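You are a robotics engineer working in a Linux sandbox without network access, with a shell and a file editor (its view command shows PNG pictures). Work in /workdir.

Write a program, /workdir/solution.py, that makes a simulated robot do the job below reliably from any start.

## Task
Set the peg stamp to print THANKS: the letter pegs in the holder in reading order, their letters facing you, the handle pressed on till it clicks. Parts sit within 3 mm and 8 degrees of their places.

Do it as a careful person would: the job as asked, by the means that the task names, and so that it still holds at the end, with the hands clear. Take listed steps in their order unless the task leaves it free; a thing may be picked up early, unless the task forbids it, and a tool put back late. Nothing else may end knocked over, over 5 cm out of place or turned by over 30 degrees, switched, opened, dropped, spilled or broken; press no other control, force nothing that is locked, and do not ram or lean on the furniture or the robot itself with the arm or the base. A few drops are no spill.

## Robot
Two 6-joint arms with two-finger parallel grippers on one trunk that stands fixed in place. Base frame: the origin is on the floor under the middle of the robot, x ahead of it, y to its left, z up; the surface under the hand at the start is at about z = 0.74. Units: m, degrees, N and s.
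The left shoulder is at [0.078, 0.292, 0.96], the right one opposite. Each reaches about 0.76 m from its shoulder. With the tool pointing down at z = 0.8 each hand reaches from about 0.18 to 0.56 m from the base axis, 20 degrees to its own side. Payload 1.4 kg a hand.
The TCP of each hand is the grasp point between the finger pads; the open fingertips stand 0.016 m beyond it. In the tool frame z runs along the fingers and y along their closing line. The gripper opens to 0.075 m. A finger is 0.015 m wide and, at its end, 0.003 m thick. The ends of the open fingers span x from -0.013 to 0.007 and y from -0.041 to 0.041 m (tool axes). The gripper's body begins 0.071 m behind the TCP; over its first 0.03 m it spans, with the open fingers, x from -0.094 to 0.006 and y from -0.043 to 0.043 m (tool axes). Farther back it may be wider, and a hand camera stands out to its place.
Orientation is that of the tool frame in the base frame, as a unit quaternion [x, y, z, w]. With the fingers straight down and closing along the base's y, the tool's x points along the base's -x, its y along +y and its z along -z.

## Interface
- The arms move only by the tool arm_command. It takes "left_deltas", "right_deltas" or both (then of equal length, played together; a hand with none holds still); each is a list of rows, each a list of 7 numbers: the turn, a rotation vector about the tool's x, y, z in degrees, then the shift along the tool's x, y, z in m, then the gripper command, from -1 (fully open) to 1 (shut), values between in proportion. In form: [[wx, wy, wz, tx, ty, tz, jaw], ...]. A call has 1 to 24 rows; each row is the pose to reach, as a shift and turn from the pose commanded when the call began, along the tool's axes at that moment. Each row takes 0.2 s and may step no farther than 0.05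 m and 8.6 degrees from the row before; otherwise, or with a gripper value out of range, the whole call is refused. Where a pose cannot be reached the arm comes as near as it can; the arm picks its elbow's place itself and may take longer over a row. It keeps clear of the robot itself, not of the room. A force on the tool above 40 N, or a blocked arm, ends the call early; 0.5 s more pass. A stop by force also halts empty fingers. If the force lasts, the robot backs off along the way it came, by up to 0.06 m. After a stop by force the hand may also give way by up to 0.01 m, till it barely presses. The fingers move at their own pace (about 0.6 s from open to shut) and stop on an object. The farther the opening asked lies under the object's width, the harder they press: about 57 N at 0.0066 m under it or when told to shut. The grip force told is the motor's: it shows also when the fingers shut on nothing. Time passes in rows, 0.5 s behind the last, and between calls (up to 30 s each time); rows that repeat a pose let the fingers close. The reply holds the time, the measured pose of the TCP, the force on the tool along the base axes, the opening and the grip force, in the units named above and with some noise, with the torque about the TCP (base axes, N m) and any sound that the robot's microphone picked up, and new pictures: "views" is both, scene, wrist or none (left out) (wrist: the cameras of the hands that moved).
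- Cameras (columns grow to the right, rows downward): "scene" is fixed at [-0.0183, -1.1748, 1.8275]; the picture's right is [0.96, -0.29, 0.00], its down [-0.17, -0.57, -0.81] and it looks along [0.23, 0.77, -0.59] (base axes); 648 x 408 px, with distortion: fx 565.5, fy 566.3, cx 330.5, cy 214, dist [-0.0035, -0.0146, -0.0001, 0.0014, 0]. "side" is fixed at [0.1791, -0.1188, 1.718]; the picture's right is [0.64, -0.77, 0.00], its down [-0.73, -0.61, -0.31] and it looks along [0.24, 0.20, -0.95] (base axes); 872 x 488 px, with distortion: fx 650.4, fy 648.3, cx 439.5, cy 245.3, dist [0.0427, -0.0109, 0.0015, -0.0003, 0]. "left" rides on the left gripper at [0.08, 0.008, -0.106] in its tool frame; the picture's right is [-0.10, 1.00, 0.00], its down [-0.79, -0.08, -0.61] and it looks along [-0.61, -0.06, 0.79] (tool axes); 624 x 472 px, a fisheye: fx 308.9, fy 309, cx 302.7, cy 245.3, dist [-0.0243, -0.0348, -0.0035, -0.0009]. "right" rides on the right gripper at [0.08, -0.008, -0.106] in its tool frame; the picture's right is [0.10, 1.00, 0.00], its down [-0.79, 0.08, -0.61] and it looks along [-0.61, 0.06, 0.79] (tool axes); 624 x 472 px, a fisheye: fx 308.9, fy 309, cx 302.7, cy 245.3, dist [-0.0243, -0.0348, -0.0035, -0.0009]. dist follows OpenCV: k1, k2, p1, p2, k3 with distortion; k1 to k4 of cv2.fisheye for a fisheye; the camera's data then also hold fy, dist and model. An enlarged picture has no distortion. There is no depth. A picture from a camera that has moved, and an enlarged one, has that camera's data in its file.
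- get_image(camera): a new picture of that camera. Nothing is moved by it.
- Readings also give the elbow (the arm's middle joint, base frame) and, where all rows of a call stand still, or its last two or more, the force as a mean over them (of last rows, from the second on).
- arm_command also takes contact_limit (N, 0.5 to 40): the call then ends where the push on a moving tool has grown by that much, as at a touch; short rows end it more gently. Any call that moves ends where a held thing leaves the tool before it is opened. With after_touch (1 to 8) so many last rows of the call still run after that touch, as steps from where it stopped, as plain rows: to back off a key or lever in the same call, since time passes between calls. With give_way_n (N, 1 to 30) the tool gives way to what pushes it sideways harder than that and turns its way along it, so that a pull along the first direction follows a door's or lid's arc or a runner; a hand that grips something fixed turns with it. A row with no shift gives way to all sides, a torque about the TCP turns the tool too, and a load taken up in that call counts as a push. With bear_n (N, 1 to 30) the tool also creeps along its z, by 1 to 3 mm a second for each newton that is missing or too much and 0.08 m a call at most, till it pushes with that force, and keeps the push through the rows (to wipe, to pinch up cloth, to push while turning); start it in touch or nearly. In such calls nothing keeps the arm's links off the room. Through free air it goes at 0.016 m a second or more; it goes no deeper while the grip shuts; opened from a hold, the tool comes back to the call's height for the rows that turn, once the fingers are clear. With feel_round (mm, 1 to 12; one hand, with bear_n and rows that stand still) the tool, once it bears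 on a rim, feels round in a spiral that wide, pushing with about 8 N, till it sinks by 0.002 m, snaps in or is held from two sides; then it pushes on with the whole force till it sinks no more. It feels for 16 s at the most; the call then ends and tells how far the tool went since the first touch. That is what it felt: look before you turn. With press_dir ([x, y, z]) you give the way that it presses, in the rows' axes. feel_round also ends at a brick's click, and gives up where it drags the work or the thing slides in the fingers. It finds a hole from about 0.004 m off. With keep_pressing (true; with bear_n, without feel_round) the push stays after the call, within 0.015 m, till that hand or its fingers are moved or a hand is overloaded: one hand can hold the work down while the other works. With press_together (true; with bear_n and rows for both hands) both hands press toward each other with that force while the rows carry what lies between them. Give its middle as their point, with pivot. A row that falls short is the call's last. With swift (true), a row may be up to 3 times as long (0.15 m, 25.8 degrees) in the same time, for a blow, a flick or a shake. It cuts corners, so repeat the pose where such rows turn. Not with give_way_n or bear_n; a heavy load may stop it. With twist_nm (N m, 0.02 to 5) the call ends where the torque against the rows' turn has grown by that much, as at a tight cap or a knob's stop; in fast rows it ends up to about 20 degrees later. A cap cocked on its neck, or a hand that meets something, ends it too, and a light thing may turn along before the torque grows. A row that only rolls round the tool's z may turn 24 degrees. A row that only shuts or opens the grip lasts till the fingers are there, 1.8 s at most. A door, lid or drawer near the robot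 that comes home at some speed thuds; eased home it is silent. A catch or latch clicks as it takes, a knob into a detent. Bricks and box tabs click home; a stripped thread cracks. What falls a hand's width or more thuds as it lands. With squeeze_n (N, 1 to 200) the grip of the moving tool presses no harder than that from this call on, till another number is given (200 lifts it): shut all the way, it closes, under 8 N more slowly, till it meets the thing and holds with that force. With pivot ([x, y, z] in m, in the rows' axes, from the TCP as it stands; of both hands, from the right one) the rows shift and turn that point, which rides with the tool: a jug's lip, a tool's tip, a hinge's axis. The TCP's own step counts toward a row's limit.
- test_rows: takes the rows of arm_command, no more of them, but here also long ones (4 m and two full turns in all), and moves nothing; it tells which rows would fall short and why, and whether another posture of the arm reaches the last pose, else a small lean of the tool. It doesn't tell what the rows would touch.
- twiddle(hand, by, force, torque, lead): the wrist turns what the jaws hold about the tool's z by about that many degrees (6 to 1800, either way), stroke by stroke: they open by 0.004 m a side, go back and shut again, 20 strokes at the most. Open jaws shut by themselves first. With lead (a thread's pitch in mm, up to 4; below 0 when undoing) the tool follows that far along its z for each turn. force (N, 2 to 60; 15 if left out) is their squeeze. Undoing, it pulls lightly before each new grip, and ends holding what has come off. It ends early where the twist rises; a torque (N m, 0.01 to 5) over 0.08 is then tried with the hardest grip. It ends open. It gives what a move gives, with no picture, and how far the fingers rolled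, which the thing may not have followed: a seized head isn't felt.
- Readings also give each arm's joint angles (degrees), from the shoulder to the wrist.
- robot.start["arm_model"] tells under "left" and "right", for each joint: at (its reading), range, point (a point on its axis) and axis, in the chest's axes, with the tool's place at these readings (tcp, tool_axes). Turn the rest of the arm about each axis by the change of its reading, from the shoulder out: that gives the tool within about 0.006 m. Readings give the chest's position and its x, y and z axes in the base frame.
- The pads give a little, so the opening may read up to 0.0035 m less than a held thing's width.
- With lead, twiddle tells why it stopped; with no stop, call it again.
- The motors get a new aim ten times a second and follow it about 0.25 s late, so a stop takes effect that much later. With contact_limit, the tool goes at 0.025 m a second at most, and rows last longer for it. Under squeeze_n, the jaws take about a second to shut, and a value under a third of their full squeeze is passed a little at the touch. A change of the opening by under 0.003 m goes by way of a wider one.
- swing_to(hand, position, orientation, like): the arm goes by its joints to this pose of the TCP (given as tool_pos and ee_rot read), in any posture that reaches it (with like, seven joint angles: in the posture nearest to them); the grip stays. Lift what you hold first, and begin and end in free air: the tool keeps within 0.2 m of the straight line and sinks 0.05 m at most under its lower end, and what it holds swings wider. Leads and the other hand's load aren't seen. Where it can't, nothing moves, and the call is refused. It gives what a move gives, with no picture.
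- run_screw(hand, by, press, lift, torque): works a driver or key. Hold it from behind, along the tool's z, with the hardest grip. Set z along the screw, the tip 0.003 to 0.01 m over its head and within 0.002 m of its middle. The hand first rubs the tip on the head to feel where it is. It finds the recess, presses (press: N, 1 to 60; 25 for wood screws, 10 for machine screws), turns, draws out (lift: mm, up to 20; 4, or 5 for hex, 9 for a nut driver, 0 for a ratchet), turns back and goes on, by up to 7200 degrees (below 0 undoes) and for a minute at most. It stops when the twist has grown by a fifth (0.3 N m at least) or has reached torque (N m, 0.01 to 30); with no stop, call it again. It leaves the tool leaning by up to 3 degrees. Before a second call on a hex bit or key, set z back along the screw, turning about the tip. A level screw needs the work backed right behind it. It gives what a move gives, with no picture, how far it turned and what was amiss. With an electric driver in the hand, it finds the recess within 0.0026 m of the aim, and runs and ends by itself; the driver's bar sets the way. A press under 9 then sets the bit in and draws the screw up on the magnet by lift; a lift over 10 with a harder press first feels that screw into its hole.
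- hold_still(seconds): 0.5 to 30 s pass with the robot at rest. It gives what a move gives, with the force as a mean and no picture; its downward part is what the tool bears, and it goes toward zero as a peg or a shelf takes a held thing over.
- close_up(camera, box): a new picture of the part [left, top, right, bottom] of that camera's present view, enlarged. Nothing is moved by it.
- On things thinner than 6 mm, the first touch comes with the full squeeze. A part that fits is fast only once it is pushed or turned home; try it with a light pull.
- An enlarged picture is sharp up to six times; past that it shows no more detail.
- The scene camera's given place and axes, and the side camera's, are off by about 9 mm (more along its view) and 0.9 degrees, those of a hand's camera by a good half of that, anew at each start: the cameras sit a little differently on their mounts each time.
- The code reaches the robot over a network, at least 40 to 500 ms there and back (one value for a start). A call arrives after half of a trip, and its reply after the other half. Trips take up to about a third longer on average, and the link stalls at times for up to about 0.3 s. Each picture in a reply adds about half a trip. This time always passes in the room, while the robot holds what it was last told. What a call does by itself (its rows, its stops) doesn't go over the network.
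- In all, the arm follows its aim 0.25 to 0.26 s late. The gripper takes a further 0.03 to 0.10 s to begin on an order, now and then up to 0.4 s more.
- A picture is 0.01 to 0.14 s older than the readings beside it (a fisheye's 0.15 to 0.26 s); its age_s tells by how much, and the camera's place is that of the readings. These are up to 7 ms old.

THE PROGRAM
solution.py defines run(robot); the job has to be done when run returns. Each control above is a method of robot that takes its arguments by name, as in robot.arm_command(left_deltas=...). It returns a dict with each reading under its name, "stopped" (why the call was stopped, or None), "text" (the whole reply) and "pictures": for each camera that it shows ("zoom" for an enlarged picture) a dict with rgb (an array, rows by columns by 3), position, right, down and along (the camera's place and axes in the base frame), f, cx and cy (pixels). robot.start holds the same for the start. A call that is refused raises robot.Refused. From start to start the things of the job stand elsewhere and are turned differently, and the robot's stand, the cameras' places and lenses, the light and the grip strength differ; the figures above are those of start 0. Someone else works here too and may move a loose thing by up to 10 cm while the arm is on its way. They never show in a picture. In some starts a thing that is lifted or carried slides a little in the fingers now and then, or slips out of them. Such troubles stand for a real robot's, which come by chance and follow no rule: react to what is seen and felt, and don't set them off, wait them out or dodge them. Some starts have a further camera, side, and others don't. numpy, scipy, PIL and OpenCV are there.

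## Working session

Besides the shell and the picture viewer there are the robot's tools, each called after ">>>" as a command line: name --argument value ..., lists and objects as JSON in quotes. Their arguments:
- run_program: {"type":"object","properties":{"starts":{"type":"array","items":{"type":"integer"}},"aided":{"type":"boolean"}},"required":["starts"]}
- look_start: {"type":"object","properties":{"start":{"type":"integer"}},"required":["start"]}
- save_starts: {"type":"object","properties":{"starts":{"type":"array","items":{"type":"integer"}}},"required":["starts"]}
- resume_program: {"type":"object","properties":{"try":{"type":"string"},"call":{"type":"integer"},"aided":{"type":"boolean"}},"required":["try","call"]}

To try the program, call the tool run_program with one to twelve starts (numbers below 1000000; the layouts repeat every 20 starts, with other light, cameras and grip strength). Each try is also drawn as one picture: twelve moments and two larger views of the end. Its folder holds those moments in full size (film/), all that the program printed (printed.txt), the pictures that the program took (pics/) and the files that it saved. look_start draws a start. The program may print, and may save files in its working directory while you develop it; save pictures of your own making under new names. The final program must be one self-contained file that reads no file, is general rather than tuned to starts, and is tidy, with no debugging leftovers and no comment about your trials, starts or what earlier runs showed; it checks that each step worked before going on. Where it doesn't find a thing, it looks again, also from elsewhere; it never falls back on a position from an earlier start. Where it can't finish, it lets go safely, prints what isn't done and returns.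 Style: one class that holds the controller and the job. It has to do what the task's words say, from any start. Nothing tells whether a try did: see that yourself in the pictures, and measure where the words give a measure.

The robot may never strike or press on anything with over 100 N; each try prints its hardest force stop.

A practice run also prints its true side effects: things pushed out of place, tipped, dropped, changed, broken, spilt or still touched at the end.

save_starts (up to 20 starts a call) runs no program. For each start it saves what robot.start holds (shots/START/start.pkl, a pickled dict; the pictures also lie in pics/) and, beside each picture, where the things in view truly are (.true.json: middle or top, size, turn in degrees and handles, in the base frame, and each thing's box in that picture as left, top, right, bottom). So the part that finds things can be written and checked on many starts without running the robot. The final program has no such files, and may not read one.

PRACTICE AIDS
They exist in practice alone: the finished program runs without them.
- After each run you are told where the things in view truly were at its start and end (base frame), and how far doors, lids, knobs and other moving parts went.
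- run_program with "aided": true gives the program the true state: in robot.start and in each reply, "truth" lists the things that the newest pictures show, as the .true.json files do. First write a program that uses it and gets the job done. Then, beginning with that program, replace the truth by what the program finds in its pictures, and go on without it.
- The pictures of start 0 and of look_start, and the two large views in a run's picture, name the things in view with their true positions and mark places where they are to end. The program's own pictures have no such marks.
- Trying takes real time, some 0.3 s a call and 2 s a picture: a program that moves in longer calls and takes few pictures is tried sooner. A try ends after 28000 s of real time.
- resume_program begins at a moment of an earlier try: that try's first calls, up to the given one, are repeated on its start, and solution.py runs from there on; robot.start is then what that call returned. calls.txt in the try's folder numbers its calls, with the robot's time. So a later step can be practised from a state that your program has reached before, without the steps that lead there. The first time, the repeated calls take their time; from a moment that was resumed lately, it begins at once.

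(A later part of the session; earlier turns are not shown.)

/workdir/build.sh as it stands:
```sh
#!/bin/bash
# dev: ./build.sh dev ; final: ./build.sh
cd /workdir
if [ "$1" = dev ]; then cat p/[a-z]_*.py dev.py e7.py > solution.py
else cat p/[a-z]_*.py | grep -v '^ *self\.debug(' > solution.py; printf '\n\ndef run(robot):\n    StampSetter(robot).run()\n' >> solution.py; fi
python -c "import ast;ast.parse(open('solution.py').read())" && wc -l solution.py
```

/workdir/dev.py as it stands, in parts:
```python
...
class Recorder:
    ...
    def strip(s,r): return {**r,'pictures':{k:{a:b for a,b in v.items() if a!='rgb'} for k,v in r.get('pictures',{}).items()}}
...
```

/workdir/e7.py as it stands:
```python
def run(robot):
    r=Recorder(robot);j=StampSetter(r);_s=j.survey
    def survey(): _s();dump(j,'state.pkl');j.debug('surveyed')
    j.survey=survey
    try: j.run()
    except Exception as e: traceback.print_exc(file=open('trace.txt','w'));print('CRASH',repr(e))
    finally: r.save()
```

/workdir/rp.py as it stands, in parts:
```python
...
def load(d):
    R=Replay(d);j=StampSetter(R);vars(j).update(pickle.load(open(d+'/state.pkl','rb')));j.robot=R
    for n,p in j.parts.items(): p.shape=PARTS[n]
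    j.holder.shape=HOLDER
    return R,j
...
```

View /workdir/v/m.png

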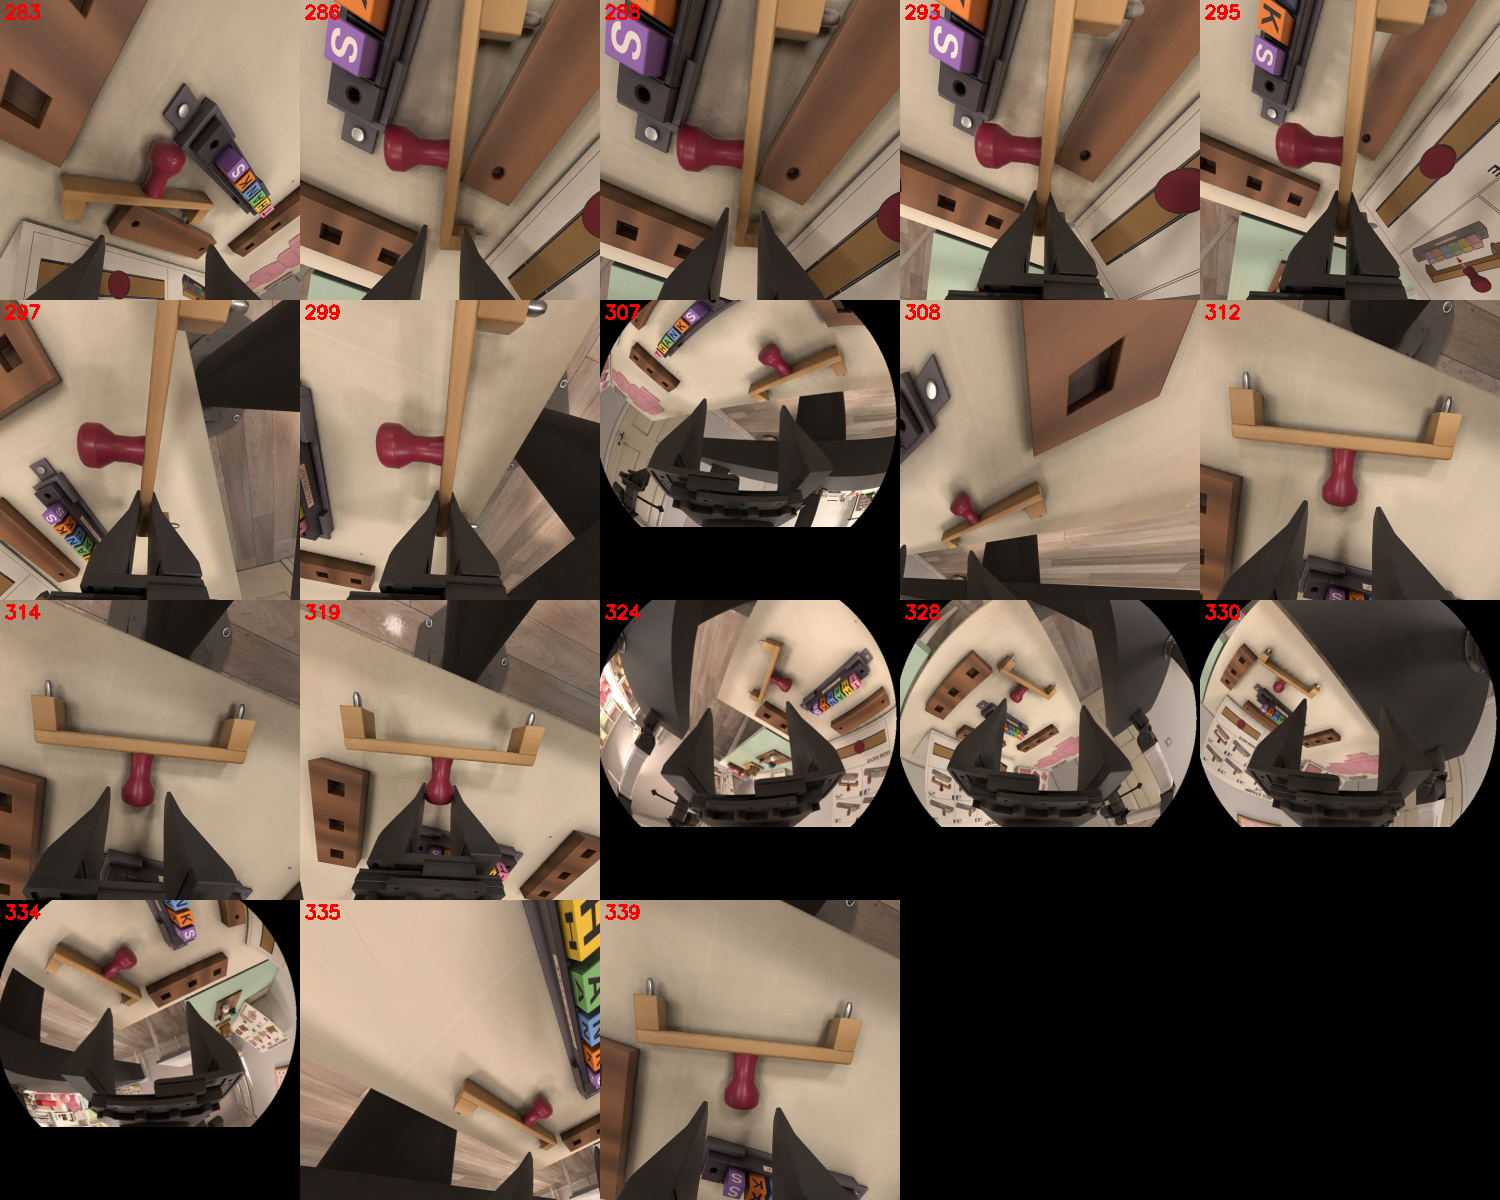

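```bash
cd /workdir && ./build.sh dev
```

```text
1709 solution.py
```

>>> run_program --starts '[201890,37199,258653]' --aided true

```text
start 201890: the program ran to its end; ended at 572 s after 319 calls; force stops 0; side effects: none; picture: runs/027_start201890/film.png
truly, at the start (base frame, m): letter peg middle [0.264, 0.229, 0.761], turned -16.0 degrees; letter peg middle [0.556, -0.163, 0.761], turned 157.0 degrees; letter peg middle [0.351, 0.057, 0.761], turned -8.0 degrees; letter peg middle [0.361, 0.358, 0.761], turned -54.0 degrees; letter peg middle [0.467, 0.188, 0.761], turned -13.0 degrees; letter peg middle [0.35, 0.178, 0.761], turned -148.0 degrees; stamp handle middle [0.487, -0.012, 0.753], turned -69.0 degrees; letter rack middle [0.425, 0.25, 0.75], turned -90.0 degrees; dispenser rod middle [0.522, -0.391, 0.766], turned -57.0 degrees; pink postal box right inner wall middle [0.373, 0.468, 0.741], turned to 0.0 degrees (shut 90.0, open 0.0); pink postal box right wall top middle [0.373, 0.494, 0.741], turned to 0.0 degrees (shut 90.0, open 0.0); rod rest middle [0.55, -0.395, 0.753], turned -90.0 degrees; peg holder middle [0.425, 0.065, 0.758], turned -90.0 degrees; pink postal box right front ear middle [0.297, 0.524, 0.741], turned to -0.0 degrees (shut 90.0, open 0.0); pink postal box right outer wall middle [0.373, 0.52, 0.741], turned to 0.0 degrees (shut 90.0, open 0.0); rod knob middle [0.576, -0.436, 0.764], turned 87.0 degrees
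truly, at the end (base frame, m): letter peg middle [0.425, 0.114, 0.767], turned -90.0 degrees; letter peg middle [0.425, 0.094, 0.767], turned -89.0 degrees; letter peg middle [0.425, 0.075, 0.767], turned -90.0 degrees; letter peg middle [0.425, 0.055, 0.767], turned -90.0 degrees; letter peg middle [0.425, 0.035, 0.767], turned -89.0 degrees; letter peg middle [0.425, 0.016, 0.767], turned -89.0 degrees; stamp handle middle [0.425, 0.065, 0.8], turned 90.0 degrees; pink postal box right front ear middle [0.297, 0.524, 0.741], turned to -0.0 degrees (shut 90.0, open 0.0); pink postal box right inner wall middle [0.373, 0.468, 0.741], turned to 0.0 degrees (shut 90.0, open 0.0); pink postal box right wall top middle [0.373, 0.494, 0.741], turned to 0.0 degrees (shut 90.0, open 0.0); pink postal box right outer wall middle [0.373, 0.52, 0.741], turned to 0.0 degrees (shut 90.0, open 0.0); pink postal box front wall middle [0.296, 0.635, 0.741], turned to 0.0 degrees (shut 90.0, open 0.0); pink postal box right back ear middle [0.449, 0.524, 0.741], turned to 0.0 degrees (shut 90.0, open 0.0); pink postal box middle [0.373, 0.635, 0.741], turned -90.0 degrees; letter rack middle [0.425, 0.25, 0.75], turned -90.0 degrees; dispenser rod middle [0.522, -0.391, 0.766], turned -57.0 degrees
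truly, parts that move: pink postal box right inner wall turns from 90 (shut) to 0 (open) degrees: 0 at the start, 0 to 0 on the way, 0 at the end; pink postal box right wall top turns from 90 (shut) to 0 (open) degrees: 0 at the start, 0 to 0 on the way, 0 at the end; pink postal box right front ear turns from 90 (shut) to 0 (open) degrees: -0 at the start, -0 to -0 on the way, -0 at the end; pink postal box right outer wall turns from 90 (shut) to 0 (open) degrees: 0 at the start, 0 to 0 on the way, 0 at the end; pink postal box right back ear turns from 90 (shut) to 0 (open) degrees: 0 at the start, 0 to 0 on the way, 0 at the end; pink postal box front wall turns from 90 (shut) to 0 (open) degrees: 0 at the start, 0 to 0 on the way, 0 at the end; pink postal box back wall turns from 90 (shut) to 0 (open) degrees: -0 at the start, -0 to -0 on the way, -0 at the end; pink postal box right lid wing turns from 90 (shut) to 0 (open) degrees: 0 at the start, 0 to 0 on the way, 0 at the end
The stamp is set to THANKS.

start 37199: the program ran to its end; ended at 561 s after 319 calls; force stops 0; side effects: none; picture: runs/027_start37199/film.png
truly, at the start (base frame, m): letter peg middle [0.461, 0.14, 0.761], turned -40.0 degrees; letter peg middle [0.221, -0.089, 0.761], turned -177.0 degrees; letter peg middle [0.423, 0.039, 0.761], turned 72.0 degrees; letter peg middle [0.425, 0.291, 0.761], turned -16.0 degrees; letter peg middle [0.28, -0.087, 0.761], turned 153.0 degrees; letter peg middle [0.426, -0.015, 0.761], turned 12.0 degrees; stamp handle middle [0.291, 0.042, 0.753], turned -72.0 degrees; letter rack middle [0.375, 0.2, 0.75], turned -90.0 degrees; peg holder middle [0.375, 0.015, 0.758], turned -90.0 degrees; letter rack middle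 [0.375, -0.17, 0.75], turned -90.0 degrees; handle rest middle [0.475, 0.015, 0.749], turned -90.0 degrees; pink postal box right inner wall middle [0.323, 0.418, 0.741], turned to 0.0 degrees (shut 90.0, open 0.0); leaflet middle [0.658, 0.052, 0.873], turned -88.0 degrees; pink postal box right wall top middle [0.323, 0.444, 0.741], turned to 0.0 degrees (shut 90.0, open 0.0); pink postal box right outer wall middle [0.323, 0.47, 0.741], turned to 0.0 degrees (shut 90.0, open 0.0); pink postal box right front ear middle [0.247, 0.474, 0.741], turned to -0.0 degrees (shut 90.0, open 0.0)
truly, at the end (base frame, m): letter peg middle [0.375, 0.065, 0.767], turned -90.0 degrees; letter peg middle [0.375, 0.045, 0.767], turned -90.0 degrees; letter peg middle [0.375, 0.026, 0.767], turned -90.0 degrees; letter peg middle [0.375, 0.006, 0.767], turned -90.0 degrees; letter peg middle [0.375, -0.014, 0.767], turned -90.0 degrees; letter peg middle [0.376, -0.034, 0.767], turned -90.0 degrees; stamp handle middle [0.375, 0.016, 0.8], turned 90.0 degrees; pink postal box right front ear middle [0.247, 0.474, 0.741], turned to -0.0 degrees (shut 90.0, open 0.0); pink postal box right wall top middle [0.323, 0.444, 0.741], turned to 0.0 degrees (shut 90.0, open 0.0); pink postal box right inner wall middle [0.323, 0.418, 0.741], turned to 0.0 degrees (shut 90.0, open 0.0); pink postal box right outer wall middle [0.323, 0.47, 0.741], turned to 0.0 degrees (shut 90.0, open 0.0); pink postal box front wall middle [0.246, 0.585, 0.741], turned to 0.0 degrees (shut 90.0, open 0.0); pink postal box right back ear middle [0.399, 0.474, 0.741], turned to 0.0 degrees (shut 90.0, open 0.0); pink postal box middle [0.323, 0.585, 0.741], turned -90.0 degrees; dispenser rod middle [0.472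, -0.441, 0.766], turned -57.0 degrees; pink postal box back wall middle [0.4, 0.585, 0.741], turned to -0.0 degrees (shut 90.0, open 0.0)
truly, parts that move: pink postal box right inner wall turns from 90 (shut) to 0 (open) degrees: 0 at the start, 0 to 0 on the way, 0 at the end; pink postal box right wall top turns from 90 (shut) to 0 (open) degrees: 0 at the start, 0 to 0 on the way, 0 at the end; pink postal box right outer wall turns from 90 (shut) to 0 (open) degrees: 0 at the start, 0 to 0 on the way, 0 at the end; pink postal box right front ear turns from 90 (shut) to 0 (open) degrees: -0 at the start, -0 to -0 on the way, -0 at the end; pink postal box front wall turns from 90 (shut) to 0 (open) degrees: 0 at the start, 0 to 0 on the way, 0 at the end; pink postal box right back ear turns from 90 (shut) to 0 (open) degrees: 0 at the start, 0 to 0 on the way, 0 at the end; pink postal box back wall turns from 90 (shut) to 0 (open) degrees: -0 at the start, -0 to -0 on the way, -0 at the end; pink postal box right lid wing turns from 90 (shut) to 0 (open) degrees: 0 at the start, 0 to 0 on the way, 0 at the end
The stamp is set to THANKS.

start 258653: the program ran to its end; ended at 768 s after 361 calls; force stops 0; side effects: none; picture: runs/027_start258653/film.png
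truly, at the start (base frame, m): letter peg middle [0.536, 0.231, 0.761], turned -135.0 degrees; letter peg middle [0.449, 0.139, 0.761], turned 36.0 degrees; letter peg middle [0.458, 0.026, 0.761], turned -11.0 degrees; letter peg middle [0.403, 0.135, 0.761], turned -20.0 degrees; letter peg middle [0.669, -0.045, 0.761], turned -110.0 degrees; letter peg middle [0.499, 0.372, 0.761], turned 180.0 degrees; stamp handle middle [0.666, 0.106, 0.769], turned 107.0 degrees; letter rack middle [0.525, 0.3, 0.75], turned -90.0 degrees; peg holder middle [0.525, 0.115, 0.758], turned -90.0 degrees; dispenser rod middle [0.622, -0.341, 0.766], turned -57.0 degrees; pink postal box right inner wall middle [0.473, 0.518, 0.741], turned to 0.0 degrees (shut 90.0, open 0.0); handle rest middle [0.658, 0.143, 0.749], turned -91.0 degrees; letter rack middle [0.525, -0.07, 0.75], turned -90.0 degrees; pink postal box right wall top middle [0.473, 0.544, 0.741], turned to 0.0 degrees (shut 90.0, open 0.0); rod rest middle [0.65, -0.345, 0.753], turned -90.0 degrees; pink postal box right front ear middle [0.397, 0.574, 0.741], turned to -0.0 degrees (shut 90.0, open 0.0)
truly, at the end (base frame, m): letter peg middle [0.526, 0.164, 0.767], turned -90.0 degrees; letter peg middle [0.526, 0.144, 0.767], turned -90.0 degrees; letter peg middle [0.526, 0.125, 0.767], turned -90.0 degrees; letter peg middle [0.525, 0.105, 0.767], turned -90.0 degrees; letter peg middle [0.525, 0.085, 0.767], turned -90.0 degrees; letter peg middle [0.525, 0.066, 0.767], turned -90.0 degrees; stamp handle middle [0.526, 0.115, 0.8], turned 90.0 degrees; pink postal box right front ear middle [0.397, 0.574, 0.741], turned to -0.0 degrees (shut 90.0, open 0.0); pink postal box right inner wall middle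 [0.473, 0.518, 0.741], turned to 0.0 degrees (shut 90.0, open 0.0); pink postal box right wall top middle [0.473, 0.544, 0.741], turned to 0.0 degrees (shut 90.0, open 0.0); pink postal box right outer wall middle [0.473, 0.57, 0.741], turned to 0.0 degrees (shut 90.0, open 0.0); pink postal box front wall middle [0.396, 0.685, 0.741], turned to 0.0 degrees (shut 90.0, open 0.0); letter rack middle [0.525, 0.3, 0.75], turned -90.0 degrees; pink postal box right back ear middle [0.549, 0.574, 0.741], turned to 0.0 degrees (shut 90.0, open 0.0); pink postal box middle [0.473, 0.685, 0.741], turned -90.0 degrees
truly, parts that move: pink postal box right inner wall turns from 90 (shut) to 0 (open) degrees: 0 at the start, 0 to 0 on the way, 0 at the end; pink postal box right wall top turns from 90 (shut) to 0 (open) degrees: 0 at the start, 0 to 0 on the way, 0 at the end; pink postal box right front ear turns from 90 (shut) to 0 (open) degrees: -0 at the start, -0 to -0 on the way, -0 at the end; pink postal box right outer wall turns from 90 (shut) to 0 (open) degrees: 0 at the start, 0 to 0 on the way, 0 at the end; pink postal box right back ear turns from 90 (shut) to 0 (open) degrees: 0 at the start, 0 to 0 on the way, 0 at the end; pink postal box front wall turns from 90 (shut) to 0 (open) degrees: 0 at the start, 0 to 0 on the way, 0 at the end; pink postal box right lid wing turns from 90 (shut) to 0 (open) degrees: 0 at the start, 0 to 0 on the way, 0 at the end
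The stamp is set to THANKS.
```

```bash
cd /workdir && ./build.sh && for s in 201890 37199 258653; do echo == $s; grep -B3 "TROUBLE\|STOP" runs/027_start$s/debug.txt | cut -c1-150; done
```

```text
1662 solution.py
== 201890
== 37199
== 258653
```

```bash
cd /workdir && cat > solution.py <<'E'
def run(robot):
    s = robot.start
    print([l for l in s["text"].split("\n") if any(w in l for w in ("stop", "reach", "heard", "width", "left the", "grip_force", "tool_pos", "contact_force"))])
E
python - <<'E'
import glob,pickle,numpy as np
np.set_printoptions(precision=2,suppress=True,linewidth=220)
for d in sorted(glob.glob('runs/02[0-7]_*/log.pkl')):
    L=pickle.load(open(d,'rb'))
    for i,(n,k,r) in enumerate(L):
        if n=='arm_command' and (r['stopped'] or 'out of reach' in r['text']):
            h='left' if 'left_deltas' in k else 'right'
            print(d[5:-8],i,len(k[h+'_deltas']),'rows',np.array(r[h+'_tool_pos']),'F',np.array(r[h+'_contact_force']),(r['stopped'] or [l for l in r['text'].split('\n') if 'out of reach' in l][0])[:70], 'dt %.1f'%(r['clock']-[x[2]['clock'] for x in L[:i] if 'clock' in x[2]][-1]))
E
```

```text
020_start29 324 7 rows [ 0.31 -0.07  0.79] F [-0.2 -1.1  0.4] stopped in row 1 (right hand): the held thing left the tool; the comma dt 1.0
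021_start45 210 20 rows [0.42 0.03 0.85] F [-7.7  4.7 -0.2] stopped in row 20 (left hand): the held thing left the tool; the comma dt 4.9
025_start118 321 20 rows [ 0.27 -0.43  0.98] F [-3.8  1.7 -3.9] stopped in row 20 (right hand): the arm was blocked; the commanded pos dt 8.5
```

>>> resume_program --try "026_start201890" --call 320

```text
start 201890: the program ran to its end; ended at 562 s after 0 calls; force stops 0; side effects: none; picture: runs/028_start201890/film.png
truly, at the start (base frame, m): letter peg middle [0.264, 0.229, 0.761], turned -16.0 degrees; letter peg middle [0.556, -0.163, 0.761], turned 157.0 degrees; letter peg middle [0.351, 0.057, 0.761], turned -8.0 degrees; letter peg middle [0.361, 0.358, 0.761], turned -54.0 degrees; letter peg middle [0.467, 0.188, 0.761], turned -13.0 degrees; letter peg middle [0.35, 0.178, 0.761], turned -148.0 degrees; stamp handle middle [0.487, -0.012, 0.753], turned -69.0 degrees; letter rack middle [0.425, 0.25, 0.75], turned -90.0 degrees; dispenser rod middle [0.522, -0.391, 0.766], turned -57.0 degrees; pink postal box right inner wall middle [0.373, 0.468, 0.741], turned to 0.0 degrees (shut 90.0, open 0.0); pink postal box right wall top middle [0.373, 0.494, 0.741], turned to 0.0 degrees (shut 90.0, open 0.0); rod rest middle [0.55, -0.395, 0.753], turned -90.0 degrees; peg holder middle [0.425, 0.065, 0.758], turned -90.0 degrees; pink postal box right front ear middle [0.297, 0.524, 0.741], turned to -0.0 degrees (shut 90.0, open 0.0); pink postal box right outer wall middle [0.373, 0.52, 0.741], turned to 0.0 degrees (shut 90.0, open 0.0); rod knob middle [0.576, -0.436, 0.764], turned 87.0 degrees
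truly, at the end (base frame, m): letter peg middle [0.425, 0.114, 0.767], turned -90.0 degrees; letter peg middle [0.425, 0.094, 0.767], turned -90.0 degrees; letter peg middle [0.425, 0.074, 0.767], turned -90.0 degrees; letter peg middle [0.425, 0.055, 0.767], turned -90.0 degrees; letter peg middle [0.425, 0.035, 0.767], turned -90.0 degrees; letter peg middle [0.425, 0.015, 0.767], turned -90.0 degrees; stamp handle middle [0.322, -0.008, 0.753], turned 104.0 degrees; peg holder middle [0.425, 0.065, 0.758], turned -90.0 degrees; letter rack middle [0.425, -0.12, 0.75], turned -90.0 degrees; handle rest middle [0.526, 0.065, 0.749], turned -89.0 degrees; pink postal box right front ear middle [0.297, 0.524, 0.741], turned to -0.0 degrees (shut 90.0, open 0.0); pink postal box right inner wall middle [0.373, 0.468, 0.741], turned to 0.0 degrees (shut 90.0, open 0.0); pink postal box right wall top middle [0.373, 0.494, 0.741], turned to 0.0 degrees (shut 90.0, open 0.0); pink postal box right outer wall middle [0.373, 0.52, 0.741], turned to 0.0 degrees (shut 90.0, open 0.0); letter rack middle [0.425, 0.25, 0.75], turned -90.0 degrees; pink postal box front wall middle [0.296, 0.635, 0.741], turned to 0.0 degrees (shut 90.0, open 0.0)
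truly, parts that move: pink postal box right inner wall turns from 90 (shut) to 0 (open) degrees: 0 at the start, 0 to 0 on the way, 0 at the end; pink postal box right wall top turns from 90 (shut) to 0 (open) degrees: 0 at the start, 0 to 0 on the way, 0 at the end; pink postal box right front ear turns from 90 (shut) to 0 (open) degrees: -0 at the start, -0 to -0 on the way, -0 at the end; pink postal box right outer wall turns from 90 (shut) to 0 (open) degrees: 0 at the start, 0 to 0 on the way, 0 at the end; pink postal box right back ear turns from 90 (shut) to 0 (open) degrees: 0 at the start, 0 to 0 on the way, 0 at the end; pink postal box front wall turns from 90 (shut) to 0 (open) degrees: 0 at the start, 0 to 0 on the way, 0 at the end; pink postal box back wall turns from 90 (shut) to 0 (open) degrees: -0 at the start, -0 to -0 on the way, -0 at the end; pink postal box right lid wing turns from 90 (shut) to 0 (open) degrees: 0 at the start, 0 to 0 on the way, 0 at the end
['left_tool_pos: [0.2512, 0.4406, 0.9909]', 'left_contact_force: [-0.7, 0.3, -0.2]', 'left_gripper_width: 0.0747', 'left_grip_force: 0.0', 'right_tool_pos: [0.3252, 0.0001, 0.8536]', 'right_contact_force: [-0.4, 0.6, -1.1]', 'right_gripper_width: 0.0', 'right_grip_force: 37.0']
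```

```bash
cd /workdir && cat > cp.py <<'E'
import sys,glob,os,json,numpy as np
d='runs/'+sys.argv[1];C=[l.split() for l in open(d+'/calls.txt') if l.strip()]
fs=sorted([f for f in glob.glob(d+'/pics/*.png') if not os.path.basename(f).startswith('000')],key=lambda f:int(os.path.basename(f).split('_')[0]))
p=0;out=[]
for c in C[:int(sys.argv[2])]:
    t=float(c[1])
    if c[3]=='arm_command': out.append('%s:%.1f'%(c[0],t-p))
    else:
        f=fs.pop(0)
        if c[3]=='get_image': out.append('%s%s\n'%(os.path.basename(f).split('_')[1][0],np.round(json.load(open(f[:-4]+'.json'))['position'],2)))
    p=t
print(' '.join(out))
E
python cp.py 026_start201890 70; python cp.py 026_start37199 70; ls runs/026_start201890/pics | awk -F_ '{print $1}' | sort -un | head -50 | tr '\n' ' '
```

```text
l[0.23 0.3  1.1 ]
 r[ 0.22 -0.41  1.07]
 3:1.5 4:2.6 l[0.23 0.09 1.02]
 7:6.1 l[0.42 0.21 1.03]
 10:3.2 11:4.6 12:3.9 13:1.6 l[0.3  0.01 1.05]
 16:4.3 l[0.47 0.26 1.01]
 19:4.5 l[ 0.47 -0.04  1.06]
 22:5.7 23:3.4 l[ 0.29 -0.16  0.95]
 26:5.8 27:2.0 l[0.55 0.27 0.97]
 30:3.7 l[0.36 0.2  1.05]
 33:5.4 34:1.0 35:3.7 r[ 0.23 -0.09  1.02]
 38:7.9 39:2.0 r[0.3  0.09 1.05]
 42:3.5 43:4.6 44:3.9 45:1.6 r[ 0.46 -0.09  1.05]
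 48:2.2 49:4.6 50:4.2 r[0.48 0.09 1.07]
 53:4.8 r[ 0.51 -0.13  1.  ]
 56:6.2 57:1.3 r[0.17 0.15 0.95]
 60:4.6 r[ 0.33 -0.    1.07]
 63:5.7 64:3.2 r[ 0.39 -0.08  1.04]
 67:4.3 r[0.25 0.02 1.01]
 70:34.5
l[0.23 0.14 1.07]
 r[ 0.17 -0.11  1.12]
 3:2.8 4:1.6 l[0.23 0.09 1.02]
 7:6.1 8:1.2 l[ 0.28 -0.07  1.06]
 11:3.9 l[0.31 0.09 1.06]
 14:1.9 15:4.5 16:4.0 17:1.3 l[0.4  0.16 1.04]
 20:2.2 21:4.6 22:3.5 l[0.45 0.21 1.  ]
 25:5.5 26:1.5 l[ 0.13 -0.08  0.94]
 29:5.4 30:2.4 l[ 0.43 -0.02  1.07]
 33:5.5 34:2.4 l[ 0.2  -0.16  0.96]
 37:5.3 38:3.7 r[ 0.23 -0.09  1.02]
 41:8.7 42:2.0 r[ 0.31 -0.07  1.05]
 45:5.3 r[0.32 0.14 1.04]
 48:5.1 r[ 0.46 -0.16  1.  ]
 51:5.9 52:3.2 r[ 0.39 -0.1   1.05]
 55:2.2 56:3.1 57:1.4 r[0.19 0.22 0.94]
 60:6.5 61:2.6 r[ 0.54 -0.02  1.03]
 64:6.1 65:0.7 66:3.1 r[ 0.35 -0.    1.06]
 69:32.6 r[0.32 0.13 0.9 ]

000 001 002 005 006 010 011 018 019 022 023 026 027 031 032 036 037 040 041 046 047 052 053 060 061 066 067 070 071 075 076 079 080 084 085 087 088 092 093 096 099 104 108 109 113 114 125 126 130 131 
```

```bash
cd /workdir && cat > solution.py <<'E'
def run(robot):
    s = robot.start
    print(s.get("stopped"), [l for l in s["text"].split("\n") if not l.startswith(("left_", "chest"))])
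E
```

```text
(no output)
```

>>> resume_program --try "026_start201890" --call 294

```text
start 201890: the program ran to its end; ended at 521 s after 0 calls; force stops 0; side effects: peg handle is still touched; picture: runs/029_start201890/film.png
truly, at the start (base frame, m): letter peg middle [0.264, 0.229, 0.761], turned -16.0 degrees; letter peg middle [0.556, -0.163, 0.761], turned 157.0 degrees; letter peg middle [0.351, 0.057, 0.761], turned -8.0 degrees; letter peg middle [0.361, 0.358, 0.761], turned -54.0 degrees; letter peg middle [0.467, 0.188, 0.761], turned -13.0 degrees; letter peg middle [0.35, 0.178, 0.761], turned -148.0 degrees; stamp handle middle [0.487, -0.012, 0.753], turned -69.0 degrees; letter rack middle [0.425, 0.25, 0.75], turned -90.0 degrees; dispenser rod middle [0.522, -0.391, 0.766], turned -57.0 degrees; pink postal box right inner wall middle [0.373, 0.468, 0.741], turned to 0.0 degrees (shut 90.0, open 0.0); pink postal box right wall top middle [0.373, 0.494, 0.741], turned to 0.0 degrees (shut 90.0, open 0.0); rod rest middle [0.55, -0.395, 0.753], turned -90.0 degrees; peg holder middle [0.425, 0.065, 0.758], turned -90.0 degrees; pink postal box right front ear middle [0.297, 0.524, 0.741], turned to -0.0 degrees (shut 90.0, open 0.0); pink postal box right outer wall middle [0.373, 0.52, 0.741], turned to 0.0 degrees (shut 90.0, open 0.0); rod knob middle [0.576, -0.436, 0.764], turned 87.0 degrees
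truly, at the end (base frame, m): letter peg middle [0.425, 0.114, 0.767], turned -90.0 degrees; letter peg middle [0.425, 0.094, 0.767], turned -90.0 degrees; letter peg middle [0.425, 0.074, 0.767], turned -90.0 degrees; letter peg middle [0.425, 0.055, 0.767], turned -90.0 degrees; letter peg middle [0.425, 0.035, 0.767], turned -90.0 degrees; letter peg middle [0.425, 0.015, 0.767], turned -90.0 degrees; stamp handle middle [0.499, -0.007, 0.821], turned -68.0 degrees; handle rest middle [0.526, 0.065, 0.749], turned -89.0 degrees; letter rack middle [0.425, -0.12, 0.75], turned -90.0 degrees; peg holder middle [0.425, 0.065, 0.758], turned -90.0 degrees; leaflet middle [0.676, 0.112, 0.873], turned -93.0 degrees; pink postal box right front ear middle [0.297, 0.524, 0.741], turned to -0.0 degrees (shut 90.0, open 0.0); pink postal box right inner wall middle [0.373, 0.468, 0.741], turned to 0.0 degrees (shut 90.0, open 0.0); pink postal box right wall top middle [0.373, 0.494, 0.741], turned to 0.0 degrees (shut 90.0, open 0.0); pink postal box right outer wall middle [0.373, 0.52, 0.741], turned to 0.0 degrees (shut 90.0, open 0.0); letter rack middle [0.425, 0.25, 0.75], turned -90.0 degrees
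truly, parts that move: pink postal box right inner wall turns from 90 (shut) to 0 (open) degrees: 0 at the start, 0 to 0 on the way, 0 at the end; pink postal box right wall top turns from 90 (shut) to 0 (open) degrees: 0 at the start, 0 to 0 on the way, 0 at the end; pink postal box right front ear turns from 90 (shut) to 0 (open) degrees: -0 at the start, -0 to -0 on the way, -0 at the end; pink postal box right outer wall turns from 90 (shut) to 0 (open) degrees: 0 at the start, 0 to 0 on the way, 0 at the end; pink postal box right back ear turns from 90 (shut) to 0 (open) degrees: 0 at the start, 0 to 0 on the way, 0 at the end; pink postal box front wall turns from 90 (shut) to 0 (open) degrees: 0 at the start, 0 to 0 on the way, 0 at the end; pink postal box back wall turns from 90 (shut) to 0 (open) degrees: -0 at the start, -0 to -0 on the way, -0 at the end; pink postal box right lid wing turns from 90 (shut) to 0 (open) degrees: 0 at the start, 0 to 0 on the way, 0 at the end
None ['clock: 521.2', 'right_tool_pos: [0.532, -0.0341, 0.8499]', 'right_ee_rot: [0.575, 0.817, 0.046, 0.003]', 'right_contact_force: [2.7, 2.0, -2.9]', 'right_torque: [0.26, -0.58, 0.04]', 'right_gripper_width: 0.0091', 'right_grip_force: 56.9', 'right_joint angles: [24.0, 68.9, 0.0, 27.6, 78.8, 87.5, 94.3]', 'right_elbow: [0.3016, -0.1934, 1.0546]', "right joints allow a turn about the tool's z of: [20.0, 0.0]"]
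```

>>> resume_program --try "026_start201890" --call 296

```text
start 201890: the program ran to its end; ended at 526 s after 0 calls; force stops 0; side effects: peg handle is still touched; picture: runs/030_start201890/film.png
truly, at the start (base frame, m): letter peg middle [0.264, 0.229, 0.761], turned -16.0 degrees; letter peg middle [0.556, -0.163, 0.761], turned 157.0 degrees; letter peg middle [0.351, 0.057, 0.761], turned -8.0 degrees; letter peg middle [0.361, 0.358, 0.761], turned -54.0 degrees; letter peg middle [0.467, 0.188, 0.761], turned -13.0 degrees; letter peg middle [0.35, 0.178, 0.761], turned -148.0 degrees; stamp handle middle [0.487, -0.012, 0.753], turned -69.0 degrees; letter rack middle [0.425, 0.25, 0.75], turned -90.0 degrees; dispenser rod middle [0.522, -0.391, 0.766], turned -57.0 degrees; pink postal box right inner wall middle [0.373, 0.468, 0.741], turned to 0.0 degrees (shut 90.0, open 0.0); pink postal box right wall top middle [0.373, 0.494, 0.741], turned to 0.0 degrees (shut 90.0, open 0.0); rod rest middle [0.55, -0.395, 0.753], turned -90.0 degrees; peg holder middle [0.425, 0.065, 0.758], turned -90.0 degrees; pink postal box right front ear middle [0.297, 0.524, 0.741], turned to -0.0 degrees (shut 90.0, open 0.0); pink postal box right outer wall middle [0.373, 0.52, 0.741], turned to 0.0 degrees (shut 90.0, open 0.0); rod knob middle [0.576, -0.436, 0.764], turned 87.0 degrees
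truly, at the end (base frame, m): letter peg middle [0.425, 0.114, 0.767], turned -90.0 degrees; letter peg middle [0.425, 0.094, 0.767], turned -90.0 degrees; letter peg middle [0.425, 0.074, 0.767], turned -90.0 degrees; letter peg middle [0.425, 0.055, 0.767], turned -90.0 degrees; letter peg middle [0.425, 0.035, 0.767], turned -90.0 degrees; letter peg middle [0.425, 0.015, 0.767], turned -90.0 degrees; stamp handle middle [0.294, -0.019, 0.822], turned 61.0 degrees; peg holder middle [0.425, 0.065, 0.758], turned -90.0 degrees; letter rack middle [0.425, -0.12, 0.75], turned -90.0 degrees; handle rest middle [0.526, 0.065, 0.749], turned -89.0 degrees; pink postal box right front ear middle [0.297, 0.524, 0.741], turned to -0.0 degrees (shut 90.0, open 0.0); letter rack middle [0.425, 0.25, 0.75], turned -90.0 degrees; pink postal box right inner wall middle [0.373, 0.468, 0.741], turned to 0.0 degrees (shut 90.0, open 0.0); pink postal box right wall top middle [0.373, 0.494, 0.741], turned to 0.0 degrees (shut 90.0, open 0.0); pink postal box right outer wall middle [0.373, 0.52, 0.741], turned to 0.0 degrees (shut 90.0, open 0.0); pink postal box front wall middle [0.296, 0.635, 0.741], turned to 0.0 degrees (shut 90.0, open 0.0)
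truly, parts that move: pink postal box right inner wall turns from 90 (shut) to 0 (open) degrees: 0 at the start, 0 to 0 on the way, 0 at the end; pink postal box right wall top turns from 90 (shut) to 0 (open) degrees: 0 at the start, 0 to 0 on the way, 0 at the end; pink postal box right front ear turns from 90 (shut) to 0 (open) degrees: -0 at the start, -0 to -0 on the way, -0 at the end; pink postal box right outer wall turns from 90 (shut) to 0 (open) degrees: 0 at the start, 0 to 0 on the way, 0 at the end; pink postal box front wall turns from 90 (shut) to 0 (open) degrees: 0 at the start, 0 to 0 on the way, 0 at the end
None ['clock: 526.2', 'right_tool_pos: [0.2986, 0.0306, 0.8299]', 'right_ee_rot: [-0.491, 0.871, 0.019, -0.023]', 'right_contact_force: [3.1, 5.0, 0.0]', 'right_torque: [-0.02, -0.02, 0.0]', 'right_gripper_width: 0.0091', 'right_grip_force: 56.9', 'right_joint angles: [53.5, 47.7, 0.0, 71.9, 62.0, 86.9, -5.4]', 'right_elbow: [0.1866, -0.1284, 1.1376]', "right joints allow a turn about the tool's z of: [130.0, -110.0]"]
```

```bash
cd /workdir && ./build.sh && cmp solution.py v/final_b.py && echo restored
```

```text
1662 solution.py
restored
```

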